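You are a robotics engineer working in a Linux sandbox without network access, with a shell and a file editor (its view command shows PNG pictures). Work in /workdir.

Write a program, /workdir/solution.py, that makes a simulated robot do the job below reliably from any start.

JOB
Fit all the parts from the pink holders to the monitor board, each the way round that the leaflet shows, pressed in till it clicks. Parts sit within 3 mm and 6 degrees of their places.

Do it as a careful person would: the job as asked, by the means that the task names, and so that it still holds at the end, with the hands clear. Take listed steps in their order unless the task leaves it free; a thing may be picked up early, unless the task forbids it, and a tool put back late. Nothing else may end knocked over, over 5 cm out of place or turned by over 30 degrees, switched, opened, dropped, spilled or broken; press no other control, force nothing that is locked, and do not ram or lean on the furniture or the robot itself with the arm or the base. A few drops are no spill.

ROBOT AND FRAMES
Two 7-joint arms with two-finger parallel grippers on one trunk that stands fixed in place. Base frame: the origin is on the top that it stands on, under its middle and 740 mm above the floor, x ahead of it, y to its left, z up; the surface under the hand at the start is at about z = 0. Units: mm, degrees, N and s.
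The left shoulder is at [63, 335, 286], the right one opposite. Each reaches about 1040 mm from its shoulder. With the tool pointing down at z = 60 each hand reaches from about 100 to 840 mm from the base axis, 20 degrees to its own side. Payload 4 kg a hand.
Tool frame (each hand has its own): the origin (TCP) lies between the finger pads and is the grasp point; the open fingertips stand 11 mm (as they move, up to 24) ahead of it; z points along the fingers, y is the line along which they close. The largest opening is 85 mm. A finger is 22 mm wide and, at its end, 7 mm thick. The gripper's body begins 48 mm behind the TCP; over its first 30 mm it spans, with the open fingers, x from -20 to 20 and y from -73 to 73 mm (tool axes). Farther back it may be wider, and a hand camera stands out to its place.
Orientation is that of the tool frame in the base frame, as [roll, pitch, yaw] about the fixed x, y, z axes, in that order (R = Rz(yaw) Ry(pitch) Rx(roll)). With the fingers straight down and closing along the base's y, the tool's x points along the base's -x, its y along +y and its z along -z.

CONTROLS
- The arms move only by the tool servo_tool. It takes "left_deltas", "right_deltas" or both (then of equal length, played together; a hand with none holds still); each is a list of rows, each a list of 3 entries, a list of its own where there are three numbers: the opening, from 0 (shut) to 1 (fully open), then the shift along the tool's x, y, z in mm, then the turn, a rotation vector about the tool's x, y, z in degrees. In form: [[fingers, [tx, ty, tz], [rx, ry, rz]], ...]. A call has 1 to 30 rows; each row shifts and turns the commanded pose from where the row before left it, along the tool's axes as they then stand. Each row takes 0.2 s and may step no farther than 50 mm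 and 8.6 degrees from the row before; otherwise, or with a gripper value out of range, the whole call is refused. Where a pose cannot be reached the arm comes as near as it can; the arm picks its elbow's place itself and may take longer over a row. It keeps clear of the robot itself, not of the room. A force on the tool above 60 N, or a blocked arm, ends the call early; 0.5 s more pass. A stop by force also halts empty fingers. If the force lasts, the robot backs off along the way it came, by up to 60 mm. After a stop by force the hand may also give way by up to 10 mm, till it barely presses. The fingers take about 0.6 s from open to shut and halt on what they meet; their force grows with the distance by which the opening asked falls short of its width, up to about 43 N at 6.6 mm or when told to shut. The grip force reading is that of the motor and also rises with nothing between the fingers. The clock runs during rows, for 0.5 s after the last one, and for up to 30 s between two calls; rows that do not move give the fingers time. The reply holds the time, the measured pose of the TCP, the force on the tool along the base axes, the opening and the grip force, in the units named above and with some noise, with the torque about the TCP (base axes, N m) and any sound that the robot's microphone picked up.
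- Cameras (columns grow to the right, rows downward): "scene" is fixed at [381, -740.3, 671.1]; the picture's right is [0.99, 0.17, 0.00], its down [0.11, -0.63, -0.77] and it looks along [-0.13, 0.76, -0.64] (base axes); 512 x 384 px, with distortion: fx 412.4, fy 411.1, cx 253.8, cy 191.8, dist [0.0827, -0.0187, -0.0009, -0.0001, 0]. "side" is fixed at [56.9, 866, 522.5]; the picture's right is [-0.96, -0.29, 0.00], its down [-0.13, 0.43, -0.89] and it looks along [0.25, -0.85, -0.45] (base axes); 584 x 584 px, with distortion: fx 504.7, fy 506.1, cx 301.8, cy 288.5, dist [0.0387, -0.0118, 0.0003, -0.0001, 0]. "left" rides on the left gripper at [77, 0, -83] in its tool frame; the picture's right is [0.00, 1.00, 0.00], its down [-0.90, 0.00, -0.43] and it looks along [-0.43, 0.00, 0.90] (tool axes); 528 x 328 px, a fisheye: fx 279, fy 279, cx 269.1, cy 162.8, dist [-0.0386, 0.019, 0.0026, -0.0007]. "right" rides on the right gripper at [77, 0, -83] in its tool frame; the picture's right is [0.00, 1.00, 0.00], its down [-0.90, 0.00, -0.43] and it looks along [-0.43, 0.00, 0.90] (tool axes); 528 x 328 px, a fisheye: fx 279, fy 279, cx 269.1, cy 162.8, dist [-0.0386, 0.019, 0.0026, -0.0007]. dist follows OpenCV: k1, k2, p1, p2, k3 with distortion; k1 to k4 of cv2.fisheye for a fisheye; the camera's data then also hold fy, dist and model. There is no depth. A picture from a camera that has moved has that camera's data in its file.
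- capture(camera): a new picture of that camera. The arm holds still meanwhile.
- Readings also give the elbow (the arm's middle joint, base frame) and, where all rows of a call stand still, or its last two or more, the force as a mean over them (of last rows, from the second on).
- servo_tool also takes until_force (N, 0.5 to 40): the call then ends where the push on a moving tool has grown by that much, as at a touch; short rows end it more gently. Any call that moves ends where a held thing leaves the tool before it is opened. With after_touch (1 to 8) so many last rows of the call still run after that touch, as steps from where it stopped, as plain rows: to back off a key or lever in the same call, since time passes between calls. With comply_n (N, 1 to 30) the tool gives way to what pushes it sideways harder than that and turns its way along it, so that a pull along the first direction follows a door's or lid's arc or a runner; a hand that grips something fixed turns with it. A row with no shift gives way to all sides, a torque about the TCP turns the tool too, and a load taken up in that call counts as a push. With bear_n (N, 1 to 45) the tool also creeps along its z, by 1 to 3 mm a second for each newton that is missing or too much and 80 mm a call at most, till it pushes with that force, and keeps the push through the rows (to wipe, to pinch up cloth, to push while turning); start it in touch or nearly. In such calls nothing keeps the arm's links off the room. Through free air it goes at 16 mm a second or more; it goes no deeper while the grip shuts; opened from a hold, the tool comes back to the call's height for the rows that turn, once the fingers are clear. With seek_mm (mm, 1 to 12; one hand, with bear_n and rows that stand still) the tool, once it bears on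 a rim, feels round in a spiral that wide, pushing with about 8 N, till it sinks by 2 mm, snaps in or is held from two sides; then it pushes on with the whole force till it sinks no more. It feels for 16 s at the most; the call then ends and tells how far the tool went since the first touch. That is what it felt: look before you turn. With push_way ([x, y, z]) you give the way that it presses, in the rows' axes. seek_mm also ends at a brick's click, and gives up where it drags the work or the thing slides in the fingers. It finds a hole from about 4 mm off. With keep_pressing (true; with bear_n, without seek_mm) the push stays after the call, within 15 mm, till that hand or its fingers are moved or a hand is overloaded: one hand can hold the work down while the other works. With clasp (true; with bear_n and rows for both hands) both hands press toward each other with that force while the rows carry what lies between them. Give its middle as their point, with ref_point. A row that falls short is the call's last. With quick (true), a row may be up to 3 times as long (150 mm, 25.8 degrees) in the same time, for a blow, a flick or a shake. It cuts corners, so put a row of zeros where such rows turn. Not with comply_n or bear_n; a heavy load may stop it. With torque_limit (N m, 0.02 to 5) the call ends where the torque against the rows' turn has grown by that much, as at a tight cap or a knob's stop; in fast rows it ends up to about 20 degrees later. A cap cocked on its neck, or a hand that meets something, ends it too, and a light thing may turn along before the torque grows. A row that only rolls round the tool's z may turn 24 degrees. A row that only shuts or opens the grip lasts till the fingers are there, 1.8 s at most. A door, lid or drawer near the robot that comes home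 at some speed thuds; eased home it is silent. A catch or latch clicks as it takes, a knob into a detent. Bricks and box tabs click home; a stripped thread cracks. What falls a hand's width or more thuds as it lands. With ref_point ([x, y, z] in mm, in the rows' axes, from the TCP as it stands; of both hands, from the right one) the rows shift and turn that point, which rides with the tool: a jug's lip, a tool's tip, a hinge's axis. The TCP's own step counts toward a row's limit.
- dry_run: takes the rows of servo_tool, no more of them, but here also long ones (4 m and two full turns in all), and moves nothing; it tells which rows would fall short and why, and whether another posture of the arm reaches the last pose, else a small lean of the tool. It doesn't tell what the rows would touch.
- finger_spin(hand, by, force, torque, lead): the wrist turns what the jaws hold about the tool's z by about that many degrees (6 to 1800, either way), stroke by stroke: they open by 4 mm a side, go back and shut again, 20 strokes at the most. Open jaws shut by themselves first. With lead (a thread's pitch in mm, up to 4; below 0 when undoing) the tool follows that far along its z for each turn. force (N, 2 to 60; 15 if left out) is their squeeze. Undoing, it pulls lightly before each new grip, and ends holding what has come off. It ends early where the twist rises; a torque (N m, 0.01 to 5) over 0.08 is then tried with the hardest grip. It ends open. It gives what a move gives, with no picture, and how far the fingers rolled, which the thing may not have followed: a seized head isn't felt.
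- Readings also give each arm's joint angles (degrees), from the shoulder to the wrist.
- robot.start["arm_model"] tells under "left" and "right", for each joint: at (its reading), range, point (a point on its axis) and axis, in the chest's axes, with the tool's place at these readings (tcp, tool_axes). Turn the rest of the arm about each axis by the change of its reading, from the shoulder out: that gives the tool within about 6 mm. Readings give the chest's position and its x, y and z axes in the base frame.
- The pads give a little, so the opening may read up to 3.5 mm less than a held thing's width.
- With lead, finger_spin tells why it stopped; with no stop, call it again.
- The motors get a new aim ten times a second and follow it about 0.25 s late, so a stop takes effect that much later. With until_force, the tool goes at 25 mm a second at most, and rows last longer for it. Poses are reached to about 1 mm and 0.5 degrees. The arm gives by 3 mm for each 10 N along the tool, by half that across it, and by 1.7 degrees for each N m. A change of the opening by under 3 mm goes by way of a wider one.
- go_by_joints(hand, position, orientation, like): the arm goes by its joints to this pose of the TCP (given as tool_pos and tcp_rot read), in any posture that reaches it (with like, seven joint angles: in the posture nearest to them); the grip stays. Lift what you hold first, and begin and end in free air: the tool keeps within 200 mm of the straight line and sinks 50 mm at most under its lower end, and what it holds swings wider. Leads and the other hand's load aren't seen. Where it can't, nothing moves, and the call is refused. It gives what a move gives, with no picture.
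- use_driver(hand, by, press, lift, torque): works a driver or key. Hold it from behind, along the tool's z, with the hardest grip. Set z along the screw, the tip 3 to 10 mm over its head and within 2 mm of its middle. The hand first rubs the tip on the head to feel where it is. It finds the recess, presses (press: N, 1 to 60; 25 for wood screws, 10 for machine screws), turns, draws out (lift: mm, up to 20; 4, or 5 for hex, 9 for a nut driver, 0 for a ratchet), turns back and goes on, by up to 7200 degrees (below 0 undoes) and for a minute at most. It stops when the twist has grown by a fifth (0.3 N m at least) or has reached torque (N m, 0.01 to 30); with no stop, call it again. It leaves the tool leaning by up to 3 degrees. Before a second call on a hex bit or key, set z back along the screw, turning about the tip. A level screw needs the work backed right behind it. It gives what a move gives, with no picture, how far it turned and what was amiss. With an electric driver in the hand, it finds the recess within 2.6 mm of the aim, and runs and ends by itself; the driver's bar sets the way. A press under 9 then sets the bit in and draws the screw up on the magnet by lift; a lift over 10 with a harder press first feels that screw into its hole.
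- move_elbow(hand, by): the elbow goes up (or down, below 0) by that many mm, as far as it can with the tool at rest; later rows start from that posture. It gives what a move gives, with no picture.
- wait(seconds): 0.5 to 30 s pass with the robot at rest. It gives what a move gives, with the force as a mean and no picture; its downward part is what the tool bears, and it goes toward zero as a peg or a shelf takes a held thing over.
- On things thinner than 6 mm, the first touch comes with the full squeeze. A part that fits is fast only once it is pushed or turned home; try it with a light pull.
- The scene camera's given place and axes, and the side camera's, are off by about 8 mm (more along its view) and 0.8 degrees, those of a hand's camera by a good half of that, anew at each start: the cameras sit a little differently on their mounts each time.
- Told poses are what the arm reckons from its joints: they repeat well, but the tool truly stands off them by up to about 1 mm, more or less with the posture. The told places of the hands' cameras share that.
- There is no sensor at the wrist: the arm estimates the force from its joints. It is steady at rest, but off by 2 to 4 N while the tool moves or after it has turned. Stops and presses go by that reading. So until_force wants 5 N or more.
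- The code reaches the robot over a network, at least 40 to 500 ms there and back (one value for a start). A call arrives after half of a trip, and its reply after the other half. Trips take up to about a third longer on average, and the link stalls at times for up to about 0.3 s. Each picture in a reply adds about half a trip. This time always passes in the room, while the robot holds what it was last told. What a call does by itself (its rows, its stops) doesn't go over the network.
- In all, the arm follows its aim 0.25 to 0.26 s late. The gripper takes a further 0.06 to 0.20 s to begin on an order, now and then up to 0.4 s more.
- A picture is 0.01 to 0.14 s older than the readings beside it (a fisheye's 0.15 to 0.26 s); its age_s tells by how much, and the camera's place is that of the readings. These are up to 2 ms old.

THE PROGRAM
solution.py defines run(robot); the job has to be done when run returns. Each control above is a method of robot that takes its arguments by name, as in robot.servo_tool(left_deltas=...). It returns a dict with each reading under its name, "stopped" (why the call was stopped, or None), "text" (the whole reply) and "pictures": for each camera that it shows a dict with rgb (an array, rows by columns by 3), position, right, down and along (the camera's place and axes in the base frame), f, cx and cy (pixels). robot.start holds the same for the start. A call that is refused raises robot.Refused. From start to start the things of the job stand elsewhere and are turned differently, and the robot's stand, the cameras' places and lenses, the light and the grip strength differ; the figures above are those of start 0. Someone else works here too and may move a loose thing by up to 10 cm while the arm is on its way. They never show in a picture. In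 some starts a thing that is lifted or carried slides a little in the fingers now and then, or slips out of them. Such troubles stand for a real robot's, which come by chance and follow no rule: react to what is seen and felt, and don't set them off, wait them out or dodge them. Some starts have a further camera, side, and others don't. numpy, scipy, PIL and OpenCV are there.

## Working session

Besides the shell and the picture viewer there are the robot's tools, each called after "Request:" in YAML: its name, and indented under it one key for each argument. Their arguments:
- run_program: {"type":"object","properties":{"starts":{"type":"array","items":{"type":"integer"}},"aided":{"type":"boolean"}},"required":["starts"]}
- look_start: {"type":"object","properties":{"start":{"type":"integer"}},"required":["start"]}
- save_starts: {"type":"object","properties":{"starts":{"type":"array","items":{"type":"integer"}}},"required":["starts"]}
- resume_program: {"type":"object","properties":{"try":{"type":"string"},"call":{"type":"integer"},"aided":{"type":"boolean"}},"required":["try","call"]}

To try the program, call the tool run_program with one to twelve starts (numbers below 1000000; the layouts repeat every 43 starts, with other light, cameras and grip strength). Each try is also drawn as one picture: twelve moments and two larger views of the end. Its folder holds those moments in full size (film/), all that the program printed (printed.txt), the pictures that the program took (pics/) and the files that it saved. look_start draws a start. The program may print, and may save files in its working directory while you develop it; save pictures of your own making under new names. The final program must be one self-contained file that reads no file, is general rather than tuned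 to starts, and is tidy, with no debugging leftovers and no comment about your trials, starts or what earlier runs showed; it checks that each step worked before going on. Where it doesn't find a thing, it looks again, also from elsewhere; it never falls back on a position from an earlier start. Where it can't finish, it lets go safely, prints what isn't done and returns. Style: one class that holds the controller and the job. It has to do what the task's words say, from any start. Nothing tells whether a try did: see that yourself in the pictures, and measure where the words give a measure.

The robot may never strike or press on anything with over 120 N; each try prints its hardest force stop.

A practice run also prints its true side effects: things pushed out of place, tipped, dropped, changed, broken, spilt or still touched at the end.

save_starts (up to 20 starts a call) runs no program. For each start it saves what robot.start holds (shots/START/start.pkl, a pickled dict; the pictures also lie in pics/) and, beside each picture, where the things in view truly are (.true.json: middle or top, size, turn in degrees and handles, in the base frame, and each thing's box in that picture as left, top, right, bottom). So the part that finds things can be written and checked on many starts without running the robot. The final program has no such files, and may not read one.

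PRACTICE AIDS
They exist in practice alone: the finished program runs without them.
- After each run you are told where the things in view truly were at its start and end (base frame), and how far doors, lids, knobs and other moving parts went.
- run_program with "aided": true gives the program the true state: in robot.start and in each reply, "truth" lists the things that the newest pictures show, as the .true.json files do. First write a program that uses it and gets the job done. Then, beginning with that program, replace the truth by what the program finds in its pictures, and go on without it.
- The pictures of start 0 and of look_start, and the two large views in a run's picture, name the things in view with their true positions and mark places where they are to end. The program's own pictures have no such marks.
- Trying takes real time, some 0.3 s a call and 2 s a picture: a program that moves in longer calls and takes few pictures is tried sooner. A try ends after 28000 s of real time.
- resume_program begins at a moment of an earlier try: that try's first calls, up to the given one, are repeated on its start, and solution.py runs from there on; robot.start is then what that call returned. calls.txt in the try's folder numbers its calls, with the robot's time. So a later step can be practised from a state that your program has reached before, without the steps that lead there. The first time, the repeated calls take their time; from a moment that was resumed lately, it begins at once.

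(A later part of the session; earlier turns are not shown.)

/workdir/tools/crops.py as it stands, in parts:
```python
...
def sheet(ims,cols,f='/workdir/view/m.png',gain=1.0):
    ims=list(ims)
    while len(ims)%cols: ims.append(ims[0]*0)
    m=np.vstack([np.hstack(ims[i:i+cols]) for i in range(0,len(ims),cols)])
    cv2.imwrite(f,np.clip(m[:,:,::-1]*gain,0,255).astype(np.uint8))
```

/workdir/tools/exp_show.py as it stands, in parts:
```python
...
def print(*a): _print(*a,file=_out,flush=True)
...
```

```bash
cd /workdir && ls tools runs && cat tools/base.py
```

```text
runs:
002_start1
005_start8
006_start11
007_start11
008_start11
008_start30
009_start11
009_start13
010_start11
011_start11
012_start14
012_start8

tools:
base.py
cal11.pkl
comp.py
crops.py
exp_show.py
fitboard.py
geo.py
lst.py
mont.py
truths.py
up.py
import numpy as np, cv2, math, pickle, time, os
from scipy.spatial.transform import Rotation as Rot
np.set_printoptions(precision=2,suppress=True,linewidth=170)
DOWN=np.diag([-1.0,1.0,-1.0])
def rz(d): return Rot.from_euler('z',d,degrees=True).as_matrix()
def ry(d): return Rot.from_euler('y',d,degrees=True).as_matrix()
def rx(d): return Rot.from_euler('x',d,degrees=True).as_matrix()
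CAM=np.array([77,0,-83.]); AX=np.array([-0.43,0,0.903])
SIGN={'left':np.array([-1,1,1,1,1,1,1]),'right':np.array([1,1,-1,1,-1,1,-1])}
LIM=np.array([[-175,175],[-126,126],[-175,175],[2,145],[-175,175],[-117,117],[-175,175]])
def zyz(M): return np.degrees(np.stack([np.arctan2(M[:,1,2],M[:,0,2]),np.arccos(np.clip(M[:,2,2],-1,1)),np.arctan2(M[:,2,1],-M[:,2,0])],1))
def postures(h,p,R):
    S=np.array([60,332*(1 if h=='left' else -1),285.7]); l1,l2,l3=420.8,314.4,309.5
    W=p-R[:,2]*l3; d=np.linalg.norm(W-S)
    if not 150<d<l1+l2-5: return np.zeros((0,7)),np.zeros(0)
    n=(W-S)/d; a=(d*d+l1*l1-l2*l2)/(2*d); r=math.sqrt(l1*l1-a*a)
    up=np.array([0,0,1.])-n*n[2]; up/=np.linalg.norm(up); psi=np.arange(-90,91,5.)
    E=S+a*n+r*(np.cos(np.radians(psi))[:,None]*up+np.sin(np.radians(psi))[:,None]*np.cross(n,up))
    u=(E-S)/l1; f=(W-E)/l2; y=np.cross(u,f); y/=np.linalg.norm(y,axis=1)[:,None]
    R3=np.stack([np.cross(y,u),y,u],2); R4=np.stack([np.cross(y,f),y,f],2)
    q=np.c_[zyz(R3),np.degrees(np.arccos((u*f).sum(1))),zyz(R4.transpose(0,2,1)@R@np.diag([-1,-1,1.]))]
    q2=q.copy(); q2[:,[4,6]]+=180; q2[:,5]*=-1
    q3=q.copy(); q3[:,[0,2]]+=180; q3[:,1]*=-1
    q4=q2.copy(); q4[:,[0,2]]+=180; q4[:,1]*=-1
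    q=(np.vstack([q,q2,q3,q4])*SIGN[h]+180)%360-180
    m=np.minimum(q-LIM[:,0],LIM[:,1]-q).min(1)
    cost=np.tile(psi,4)**2/900+np.maximum(0,25-m)**2/60+(q[:,0]/120)**2+(q[:,2]/120)**2+(q[:,4]/120)**2
    ok=m>3; o=np.argsort(cost[ok])
    return q[ok][o],cost[ok][o]
class Ctl:
    def __init__(s,robot):
        s.r=robot; s.last=robot.start; s.grip={'left':1.0,'right':1.0}; s.log=[]; s.cmd={h:s.pose(h) for h in s.grip}
    def pose(s,h):
        return np.array(s.last[h+'_tool_pos'],float), Rot.from_euler('xyz',s.last[h+'_tcp_rot'],degrees=True).as_matrix()
    def rows(s,h,p,R,g,step=45,turn=8):
        p0,R0=s.cmd[h]; p=np.array(p,float)
        rv=Rot.from_matrix(R0.T@R).as_rotvec(degrees=True)
        n=max(1,math.ceil(np.linalg.norm(p-p0)/step),math.ceil(np.linalg.norm(rv)/turn))
        out=[]; Rc=R0
        for i in range(n):
            out.append([g,(Rc.T@(p-p0)/n).tolist(),(rv/n).tolist()])
            Rc=Rc@Rot.from_rotvec(rv/n,degrees=True).as_matrix()
        return out
    def servo(s,h,rows,**kw):
        s.last=s.r.servo_tool(**{h+'_deltas':rows},**kw)
        p,R=s.cmd[h]
        for g,t,r in rows: p=p+R@t; R=R@Rot.from_rotvec(r,degrees=True).as_matrix()
        s.cmd[h]=(p,R)
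        if s.last['stopped'] or kw or np.linalg.norm(p-s.pose(h)[0])>4: s.cmd[h]=s.pose(h)
        return s.last
    def move(s,h,p,R=None,g=None,step=45,turn=8,**kw):
        if R is None: R=s.cmd[h][1]
        if g is not None: s.grip[h]=g
        rows=s.rows(h,p,R,s.grip[h],step,turn)
        if not kw: rows+=[[s.grip[h],[0,0,0],[0,0,0]]]*2
        for i in range(0,len(rows),30):
            s.servo(h,rows[i:i+30],**kw)
            if s.last['stopped']: print('STOP',s.last['stopped']); break
        return s.last
    def fingers(s,h,g):
        s.grip[h]=g; return s.servo(h,[[g,[0,0,0],[0,0,0]]]*3)
    def go(s,h,p,R):
        p=np.array(p,float); q,c=postures(h,p,R)
        if not len(q): print('no posture',h,p); return False
        t=s.last['t']; q0=np.array(s.last[h+'_joint angles'])
        try: s.last=s.r.go_by_joints(hand=h,position=p.tolist(),orientation=Rot.from_matrix(R).as_euler('xyz',degrees=True).tolist(),like=q[0].tolist())
        except s.r.Refused as e: print('REFUSED',h,p,q[0],e); return False
        print('go',h,p,'dq',np.abs(q[0]-q0).max().round(),'dt',round(s.last['t']-t,1),'err',(s.pose(h)[0]-p),'q',q[0].round(),(np.array(s.last[h+'_joint angles'])-q[0]).round(),s.last['stopped'])
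        s.cmd[h]=(p,R); return True
    def snap(s,h,name):
        s.last=s.r.wait(seconds=0.5)
        r=s.r.capture(camera=h)
        pic=r['pictures'][h]
        s.log.append((name,pic,{k:v for k,v in s.last.items() if k!='pictures'}|{'truth':r.get('truth')}))
        return pic
    def save(s): pickle.dump(s.log,open('log.pkl','wb'))
    def show(s,h,tag=''):
        l=s.last; print(tag,l['t'],l[h+'_tool_pos'],l[h+'_tcp_rot'],'F',l[h+'_ft_force'],'open',l[h+'_opening'],l[h+'_grasp_force'],l['stopped'],{k:v for k,v in l.items() if not k.startswith(('left','right','chest')) and k not in('t','text','stopped','truth','pictures')})
_out=open('out.txt','w')
_print=print
def print(*a): _print(*a,file=_out,flush=True)
def tip(w): return 11+math.sqrt(57.5**2-(w/2-5.7)**2)-44
```

```bash
cd /workdir && cat tools/geo.py tools/crops.py tools/fitboard.py tools/truths.py tools/exp_show.py
```

```text
import numpy as np, cv2, pickle
from scipy.spatial.transform import Rotation as Rot
from scipy.optimize import least_squares
def campose(pic,cal=None):
    R=np.array([pic['right'],pic['down'],pic['along']]).T
    u,_,vt=np.linalg.svd(R); R=u@vt
    p=np.array(pic['position'],float)
    if cal is not None:
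        p=p+R@cal[:3]; R=R@Rot.from_rotvec(cal[3:6]).as_matrix()
    return R,p
def proj(pic,X,cal=None,Rp=None):
    R,p=Rp or campose(pic,cal)
    c=(X-p)@R
    r=np.hypot(c[...,0],c[...,1])+1e-12; th=np.arctan2(r,c[...,2]); k=pic['dist']; t2=th*th
    d=th*(1+t2*(k[0]+t2*(k[1]+t2*(k[2]+t2*k[3]))))/r
    return np.stack([pic['f']*d*c[...,0]+pic['cx'],pic['fy']*d*c[...,1]+pic['cy']],-1)
def ortho(pic,o,ax,ay,w,h,res,cal=None):
    u,v=np.meshgrid(np.arange(int(w/res))*res-w/2,np.arange(int(h/res))*res-h/2)
    X=np.array(o)+u[...,None]*np.array(ax)+v[...,None]*np.array(ay)
    uv=proj(pic,X,cal).astype(np.float32)
    return cv2.remap(pic['rgb'],uv[...,0],uv[...,1],cv2.INTER_CUBIC)
import sys; sys.path.insert(0,'/workdir/tools')
from geo import *
def crop(p,X,half,cal=None,size=380):
    # virtual pinhole view centred on X, half = mm
    R,c=campose(p,cal); z=(X-c); z=z/np.linalg.norm(z); x=-R[:,0]; x=x-z*(x@z); x/=np.linalg.norm(x); y=np.cross(z,x)
    return ortho(p,X,x,y,2*half,2*half,2*half/size*0.99999,cal)[:size,:size]
def sheet(ims,cols,f='/workdir/view/m.png',gain=1.0):
    ims=list(ims)
    while len(ims)%cols: ims.append(ims[0]*0)
    m=np.vstack([np.hstack(ims[i:i+cols]) for i in range(0,len(ims),cols)])
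    cv2.imwrite(f,np.clip(m[:,:,::-1]*gain,0,255).astype(np.uint8))
import sys; sys.path.insert(0,'/workdir/tools')
from geo import *
from scipy.ndimage import map_coordinates
L=pickle.load(open('runs/006_start11/log.pkl','rb'))
V=[L[i][1] for i in range(12)]
B=np.array([305,5,0.]); RB=np.array([[0,1,0],[-1,0,0],[0,0,1.]])
# px boxes from view 9
raw={'lcd':(62,257,93,119),'knob':(321,359,85,123),'buz':(419,477,94,115),'clock':(526,607,95,122),'mcu':(70,187,223,250),'c1':(292,380,200,217),'c2':(293,380,275,292),'c3':(293,381,351,368),'r1':(446,500,209,238),'r2':(446,501,323,351),'f1':(549,607,212,233),'f2':(549,607,326,347),'pack':(55,119,345,375),'fan':(178,215,345,375)}
names=list(raw)
P=np.array([[((a+b)/2-325)*.4/1.04,(225-(c+d)/2)*.4/1.04,24.5,(b-a)*.4/1.04,(d-c)*.4/1.04] for a,b,c,d in raw.values()])
def samples(P):
    X=[];N=[];I=[]
    for i,(x,y,z,w,h) in enumerate(P):
        for (nx,ny) in ((1,0),(-1,0),(0,1),(0,-1)):
            l=P0[i][4] if nx else P0[i][3]
            for t in np.linspace(-.35,.35,max(3,int(l/3))):
                X.append([x+nx*w/2+abs(ny)*t*w,y+ny*h/2+abs(nx)*t*h,z]);N.append([nx,ny,0]);I.append(i)
    return np.array(X)@RB.T+B,np.array(N)@RB.T,np.array(I)
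P0=P.copy(); cal=np.zeros(6); dv=np.zeros((12,3))
G=[cv2.GaussianBlur(p['rgb'].astype(np.float32).max(2),(0,0),0.6) for p in V]
for it,rng in enumerate((7,5,4,3,2,2,1.5)):
    X,N,I=samples(P); obs=[]
    for k,(p,g) in enumerate(zip(V,G)):
        uv=proj(p,X+dv[k],cal); T=np.cross(N,[0,0,1.]); t=proj(p,X+dv[k]+T*.1,cal)-uv; n=np.stack([t[:,1],-t[:,0]],1); n/=np.linalg.norm(n,axis=1)[:,None]
        n*=np.sign(((proj(p,X+dv[k]+N*.1,cal)-uv)*n).sum(1))[:,None]
        s=np.arange(-rng,rng+.01,.1); q=uv[:,None]+s[None,:,None]*n[:,None]
        f=lambda q: map_coordinates(g,[q[...,1],q[...,0]],order=3,mode='nearest')
        d=f(q-.5*n[:,None])-f(q+.5*n[:,None]); j=d.argmax(1)
        ok=(d.max(1)>7)&(j>0)&(j<len(s)-1)&(uv[:,0]>8)&(uv[:,0]<520)&(uv[:,1]>8)&(uv[:,1]<320)
        obs.append((ok,q[np.arange(len(j)),j],n))
    def res(x):
        c=x[:6]; d=x[6:42].reshape(12,3); PP=x[42:].reshape(-1,5) if it>1 else P
        X,_,_=samples(PP); r=[]
        for k,(p,(ok,q,n)) in enumerate(zip(V,obs)): r.append(((proj(p,X+d[k],c)-q)*n).sum(1)[ok])
        return np.concatenate(r+[d.ravel()*3,(x[42:]-P.ravel())*1e-3])
    o=least_squares(res,np.r_[cal,dv.ravel(),P.ravel()],loss='cauchy',f_scale=max(.3,rng/6),x_scale='jac',max_nfev=15)
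    cal=o.x[:6]; dv=o.x[6:42].reshape(12,3); P=o.x[42:].reshape(-1,5)
    print(it,len(o.fun),np.median(abs(o.fun)).round(3),cal[:3].round(2),np.degrees(cal[3:]).round(2))
print(dv.round(2))
for n,p in zip(names,P): print(n,p.round(2))
pickle.dump((cal,dv,P),open('tools/cal11.pkl','wb'))
import json,glob,collections
def truth(s):
    th={}
    for f in glob.glob(f'/workdir/shots/{s}/pics/*.true.json'):
        for t in json.load(open(f))['things']:
            th[(t['name'],tuple(t.get('centre',t.get('top',[]))))]=t
    return [t for k,t in sorted(th.items())]
import numpy as np, cv2, math, pickle, time, os
from scipy.spatial.transform import Rotation as Rot
np.set_printoptions(precision=2,suppress=True,linewidth=170)
DOWN=np.diag([-1.0,1.0,-1.0])
def rz(d): return Rot.from_euler('z',d,degrees=True).as_matrix()
def ry(d): return Rot.from_euler('y',d,degrees=True).as_matrix()
def rx(d): return Rot.from_euler('x',d,degrees=True).as_matrix()
CAM=np.array([77,0,-83.]); AX=np.array([-0.43,0,0.903])
SIGN={'left':np.array([-1,1,1,1,1,1,1]),'right':np.array([1,1,-1,1,-1,1,-1])}
LIM=np.array([[-175,175],[-126,126],[-175,175],[2,145],[-175,175],[-117,117],[-175,175]])
def zyz(M): return np.degrees(np.stack([np.arctan2(M[:,1,2],M[:,0,2]),np.arccos(np.clip(M[:,2,2],-1,1)),np.arctan2(M[:,2,1],-M[:,2,0])],1))
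def postures(h,p,R):
    S=np.array([60,332*(1 if h=='left' else -1),285.7]); l1,l2,l3=420.8,314.4,309.5
    W=p-R[:,2]*l3; d=np.linalg.norm(W-S)
    if not 150<d<l1+l2-5: return np.zeros((0,7)),np.zeros(0)
    n=(W-S)/d; a=(d*d+l1*l1-l2*l2)/(2*d); r=math.sqrt(l1*l1-a*a)
    up=np.array([0,0,1.])-n*n[2]; up/=np.linalg.norm(up); psi=np.arange(-90,91,5.)
    E=S+a*n+r*(np.cos(np.radians(psi))[:,None]*up+np.sin(np.radians(psi))[:,None]*np.cross(n,up))
    u=(E-S)/l1; f=(W-E)/l2; y=np.cross(u,f); y/=np.linalg.norm(y,axis=1)[:,None]
    R3=np.stack([np.cross(y,u),y,u],2); R4=np.stack([np.cross(y,f),y,f],2)
    q=np.c_[zyz(R3),np.degrees(np.arccos((u*f).sum(1))),zyz(R4.transpose(0,2,1)@R@np.diag([-1,-1,1.]))]
    q2=q.copy(); q2[:,[4,6]]+=180; q2[:,5]*=-1
    q3=q.copy(); q3[:,[0,2]]+=180; q3[:,1]*=-1
    q4=q2.copy(); q4[:,[0,2]]+=180; q4[:,1]*=-1
    q=(np.vstack([q,q2,q3,q4])*SIGN[h]+180)%360-180
    m=np.minimum(q-LIM[:,0],LIM[:,1]-q).min(1)
    cost=np.tile(psi,4)**2/900+np.maximum(0,25-m)**2/60+(q[:,0]/120)**2+(q[:,2]/120)**2+(q[:,4]/120)**2
    ok=m>3; o=np.argsort(cost[ok])
    return q[ok][o],cost[ok][o]
class Ctl:
    def __init__(s,robot):
        s.r=robot; s.last=robot.start; s.grip={'left':1.0,'right':1.0}; s.log=[]; s.cmd={h:s.pose(h) for h in s.grip}
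    def pose(s,h):
        return np.array(s.last[h+'_tool_pos'],float), Rot.from_euler('xyz',s.last[h+'_tcp_rot'],degrees=True).as_matrix()
    def rows(s,h,p,R,g,step=45,turn=8):
        p0,R0=s.cmd[h]; p=np.array(p,float)
        rv=Rot.from_matrix(R0.T@R).as_rotvec(degrees=True)
        n=max(1,math.ceil(np.linalg.norm(p-p0)/step),math.ceil(np.linalg.norm(rv)/turn))
        out=[]; Rc=R0
        for i in range(n):
            out.append([g,(Rc.T@(p-p0)/n).tolist(),(rv/n).tolist()])
            Rc=Rc@Rot.from_rotvec(rv/n,degrees=True).as_matrix()
        return out
    def servo(s,h,rows,**kw):
        s.last=s.r.servo_tool(**{h+'_deltas':rows},**kw)
        p,R=s.cmd[h]
        for g,t,r in rows: p=p+R@t; R=R@Rot.from_rotvec(r,degrees=True).as_matrix()
        s.cmd[h]=(p,R)
        if s.last['stopped'] or kw or np.linalg.norm(p-s.pose(h)[0])>4: s.cmd[h]=s.pose(h)
        return s.last
    def move(s,h,p,R=None,g=None,step=45,turn=8,**kw):
        if R is None: R=s.cmd[h][1]
        if g is not None: s.grip[h]=g
        rows=s.rows(h,p,R,s.grip[h],step,turn)
        if not kw: rows+=[[s.grip[h],[0,0,0],[0,0,0]]]*2
        for i in range(0,len(rows),30):
            s.servo(h,rows[i:i+30],**kw)
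            if s.last['stopped']: print('STOP',s.last['stopped']); break
        return s.last
    def fingers(s,h,g):
        s.grip[h]=g; return s.servo(h,[[g,[0,0,0],[0,0,0]]]*3)
    def go(s,h,p,R):
        p=np.array(p,float); q,c=postures(h,p,R)
        if not len(q): print('no posture',h,p); return False
        t=s.last['t']; q0=np.array(s.last[h+'_joint angles'])
        try: s.last=s.r.go_by_joints(hand=h,position=p.tolist(),orientation=Rot.from_matrix(R).as_euler('xyz',degrees=True).tolist(),like=q[0].tolist())
        except s.r.Refused as e: print('REFUSED',h,p,q[0],e); return False
        print('go',h,p,'dq',np.abs(q[0]-q0).max().round(),'dt',round(s.last['t']-t,1),'err',(s.pose(h)[0]-p),'q',q[0].round(),(np.array(s.last[h+'_joint angles'])-q[0]).round(),s.last['stopped'])
        s.cmd[h]=(p,R); return True
    def snap(s,h,name):
        s.last=s.r.wait(seconds=0.5)
        r=s.r.capture(camera=h)
        pic=r['pictures'][h]
        s.log.append((name,pic,{k:v for k,v in s.last.items() if k!='pictures'}|{'truth':r.get('truth')}))
        return pic
    def save(s): pickle.dump(s.log,open('log.pkl','wb'))
    def show(s,h,tag=''):
        l=s.last; print(tag,l['t'],l[h+'_tool_pos'],l[h+'_tcp_rot'],'F',l[h+'_ft_force'],'open',l[h+'_opening'],l[h+'_grasp_force'],l['stopped'],{k:v for k,v in l.items() if not k.startswith(('left','right','chest')) and k not in('t','text','stopped','truth','pictures')})
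_out=open('out.txt','w')
_print=print
def print(*a): _print(*a,file=_out,flush=True)
def tip(w): return 11+math.sqrt(57.5**2-(w/2-5.7)**2)-44
def lookat(c,h,target,dist,yaw,pitch):
    R=rz(yaw)@ry(-pitch)@DOWN
    return c.go(h,np.array(target)-R@(CAM+AX*dist),R)
def run(robot):
    c=Ctl(robot)
    T={}
    for t in robot.start['truth']: T.setdefault(t['name'],[]).append(t)
    B=np.array(T['monitor main board'][0]['centre'])
    c.go('left',[330,380,250],rz(-90)@DOWN)
    for yaw,pitch,d,off in ((0,-20,200,0),(90,10,170,-40),(180,-10,170,40),(120,-30,200,0)):
        lookat(c,'right',B+[0,off,0],d,yaw,pitch); c.snap('right','board')
    for name in ('red clock module','yellow blade fuse'):
      for yaw,pitch in ((60,-15),(150,5),(240,5),(330,5)):
        P=np.array(T[name][0]['centre'])
        if lookat(c,'right',P,150,yaw,pitch): c.snap('right',name+' top')
        c.move('right',c.cmd['right'][0]+[0,0,80])
    c.go('right',[330,-300,220],rz(180)@DOWN); c.fingers('right',0)
    spot=np.array([400,0,260.])
    for name,depth,w in (('round black buzzer',8,23),('orange terminal plug',7,12),('cell sensing card',7,8),('display module',12,36),('purple controller module',12,28),('silver knob',8,20),('blue relay',12,16),('green terminal plug',7,12)):
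        ts=[t for t in T[name] if t['tilt']<3 and t['centre'][1]>-230 and t['centre'][0]>130 and math.hypot(t['centre'][0]-60,t['centre'][1]-330)>240]
        if name=='cell sensing card': ts=[t for t in T[name] if t['centre'][1]>0]
        if not ts: print('skip',name); continue
        t=max(ts,key=lambda t:t['centre'][1]); P=np.array(t['centre']); top=t['foot_top_z'][1]
        print(name,t)
        best=min((t['yaw'],t['yaw']+180),key=lambda y:min(list(postures('left',P+[0,0,20],rz(y)@DOWN)[1])+[99]))
        R=rz(best)@DOWN; g=np.array([P[0],P[1],top-depth+tip(w)])
        c.fingers('left',(w+12)/85)
        if not c.go('left',g+[0,0,90],R): continue
        c.move('left',g,R,step=20); c.fingers('left',(w-3)/85); c.fingers('left',0); c.show('left','gripped')
        c.move('left',g+[0,0,15],R,step=3); c.show('left','lift')
        c.move('left',g+[0,0,120],R); c.snap('left',name+' own')
        c.go('left',spot+[0,100,0],rz(-90)@DOWN)
        c.move('left',spot+[0,60,0],rx(-90)@rz(-90)@DOWN); c.show('left','level'); print(c.last['left_joint angles'])
        c.go('right',spot+[-70,0,60],rz(180)@DOWN)
        c.move('right',spot+[-62,0,-8]); c.show('right','cam')
        for yaw in (-90,-135,-180,-225,-270):
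            Rl=rx(-90)@rz(yaw)@DOWN
            p=spot-Rl@np.array([0,0,tip(w)+2])
            c.move('left',p,Rl)
            print(np.array(c.last['left_tool_pos'])-p,c.last['left_joint angles'])
            c.snap('right',name+' held %d'%(best-t['yaw']))
            c.log[-1][2]['grasp']=(t,g,R)
        c.move('left',spot+[0,100,0],rx(-90)@rz(-180)@DOWN)
        c.move('right',spot+[-70,-100,0]); c.go('right',[330,-300,220],rz(180)@DOWN)
        c.move('left',spot+[0,100,0],rz(-90)@DOWN)
        c.go('left',g+[0,0,90],R); c.move('left',g+[0,0,.5],R,step=15); c.fingers('left',(w+16)/85); c.move('left',g+[0,0,90],R)
        c.save()
```

```bash
cd /workdir && python3 - <<'E'
import pickle,numpy as np
for r in ('012_start8','012_start14','009_start11','008_start11','008_start30'):
    L=pickle.load(open(f'runs/{r}/log.pkl','rb'))
    print(r,[(i,l[0]) for i,l in enumerate(L)])
E
python3 - <<'E'
import sys; sys.path.insert(0,'/workdir/tools')
from crops import *
L=pickle.load(open('/workdir/runs/012_start8/log.pkl','rb'))
ims=[cv2.resize(l[1]['rgb'],None,fx=2,fy=2,interpolation=cv2.INTER_CUBIC) for l in L if l[0].startswith('leaflet')]
sheet(ims,1)
E
```

```text
012_start8 [(0, 'board'), (1, 'board'), (2, 'board'), (3, 'board'), (4, 'fuse top'), (5, 'fuse top'), (6, 'fuse top'), (7, 'leaflet'), (8, 'leaflet'), (9, 'leaflet'), (10, 'orange terminal plug own'), (11, 'orange terminal plug held 0'), (12, 'orange terminal plug held 0'), (13, 'orange terminal plug held 0'), (14, 'orange terminal plug held 0'), (15, 'orange terminal plug held 0'), (16, 'purple controller module own'), (17, 'purple controller module held 0'), (18, 'purple controller module held 0'), (19, 'purple controller module held 0'), (20, 'purple controller module held 0'), (21, 'purple controller module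 held 0'), (22, 'silver knob own'), (23, 'silver knob held 0'), (24, 'silver knob held 0'), (25, 'silver knob held 0'), (26, 'silver knob held 0'), (27, 'silver knob held 0'), (28, 'green terminal plug own'), (29, 'green terminal plug held 0'), (30, 'green terminal plug held 0'), (31, 'green terminal plug held 0'), (32, 'green terminal plug held 0'), (33, 'green terminal plug held 0'), (34, 'red blade fuse own'), (35, 'red blade fuse held 0'), (36, 'red blade fuse held 0'), (37, 'red blade fuse held 0'), (38, 'red blade fuse held 0'), (39, 'red blade fuse held 0')]
012_start14 [(0, 'board'), (1, 'board'), (2, 'board'), (3, 'board'), (4, 'red clock module top'), (5, 'red clock module top'), (6, 'red clock module top'), (7, 'red clock module own'), (8, 'red clock module held 0'), (9, 'red clock module held 0'), (10, 'red clock module held 0'), (11, 'red clock module held 0'), (12, 'red clock module held 0')]
009_start11 [(0, 'board'), (1, 'board'), (2, 'board'), (3, 'board'), (4, 'red clock module top'), (5, 'red clock module top'), (6, 'red clock module top'), (7, 'red clock module top'), (8, 'round black buzzer own'), (9, 'round black buzzer held 0'), (10, 'round black buzzer held 0'), (11, 'round black buzzer held 0'), (12, 'round black buzzer held 0'), (13, 'round black buzzer held 0'), (14, 'orange terminal plug own'), (15, 'orange terminal plug held 0'), (16, 'orange terminal plug held 0'), (17, 'orange terminal plug held 0'), (18, 'orange terminal plug held 0'), (19, 'orange terminal plug held 0'), (20, 'cell sensing card own'), (21, 'cell sensing card held 0'), (22, 'cell sensing card held 0'), (23, 'cell sensing card held 0'), (24, 'cell sensing card held 0'), (25, 'cell sensing card held 0'), (26, 'display module own'), (27, 'display module held 0'), (28, 'display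 module held 0'), (29, 'display module held 0'), (30, 'display module held 0'), (31, 'display module held 0'), (32, 'blue relay own'), (33, 'blue relay held 0'), (34, 'blue relay held 0'), (35, 'blue relay held 0'), (36, 'blue relay held 0'), (37, 'blue relay held 0'), (38, 'green terminal plug own'), (39, 'green terminal plug held 180'), (40, 'green terminal plug held 180'), (41, 'green terminal plug held 180'), (42, 'green terminal plug held 180'), (43, 'green terminal plug held 180')]
008_start11 [(0, 'board'), (1, 'board'), (2, 'board'), (3, 'board'), (4, 'cell sensing card top'), (5, 'cell sensing card own'), (6, 'display module own'), (7, 'round black buzzer own'), (8, 'silver knob top'), (9, 'silver knob top'), (10, 'silver knob own'), (11, 'blue relay own'), (12, 'green terminal plug top'), (13, 'green terminal plug top'), (14, 'green terminal plug own'), (15, 'orange terminal plug top'), (16, 'orange terminal plug top'), (17, 'orange terminal plug own')]
008_start30 [(0, 'board'), (1, 'board'), (2, 'board'), (3, 'board'), (4, 'cell sensing card own'), (5, 'display module own'), (6, 'purple controller module own'), (7, 'round black buzzer top'), (8, 'round black buzzer top'), (9, 'round black buzzer own'), (10, 'silver knob top'), (11, 'silver knob top'), (12, 'silver knob own'), (13, 'blue relay top'), (14, 'blue relay top'), (15, 'blue relay own'), (16, 'green terminal plug top'), (17, 'green terminal plug top'), (18, 'green terminal plug own'), (19, 'orange terminal plug top'), (20, 'orange terminal plug own')]
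```

View /workdir/view/m.png

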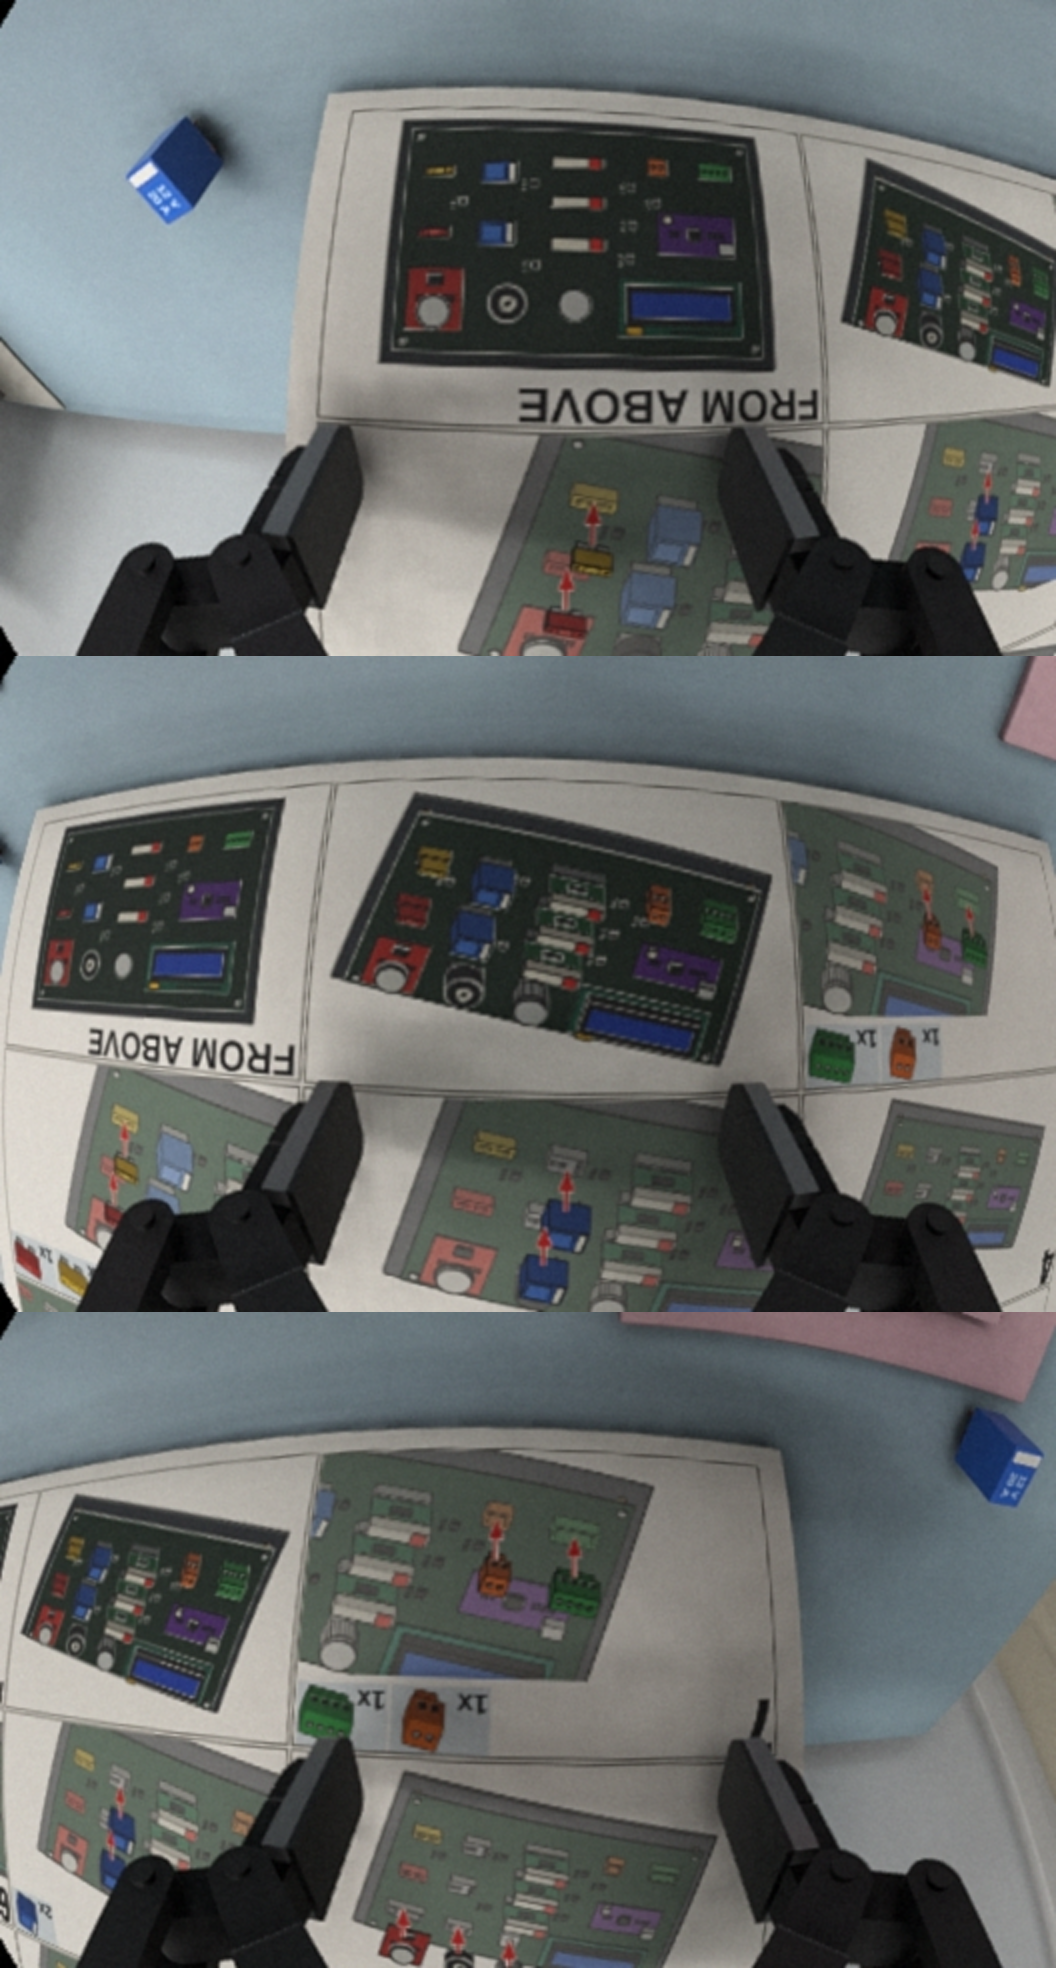

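```bash
cd /workdir && python3 - <<'E'
import sys; sys.path.insert(0,'/workdir/tools')
from crops import *
L=pickle.load(open('/workdir/runs/012_start8/log.pkl','rb'))
def c(i,x0,x1,y0,y1,f):
    im=L[i][1]['rgb'][y0:y1,x0:x1][::-1,::-1]
    return cv2.resize(im,None,fx=f,fy=f,interpolation=cv2.INTER_CUBIC)
a=c(7,185,395,55,195,6); b=c(8,160,370,60,200,6); d=c(9,140,350,70,220,6)
cv2.imwrite('view/m.png',np.clip(np.vstack([a,b,d])[:,:,::-1]*1.5,0,255).astype(np.uint8))
E
```

```text
(no output)
```

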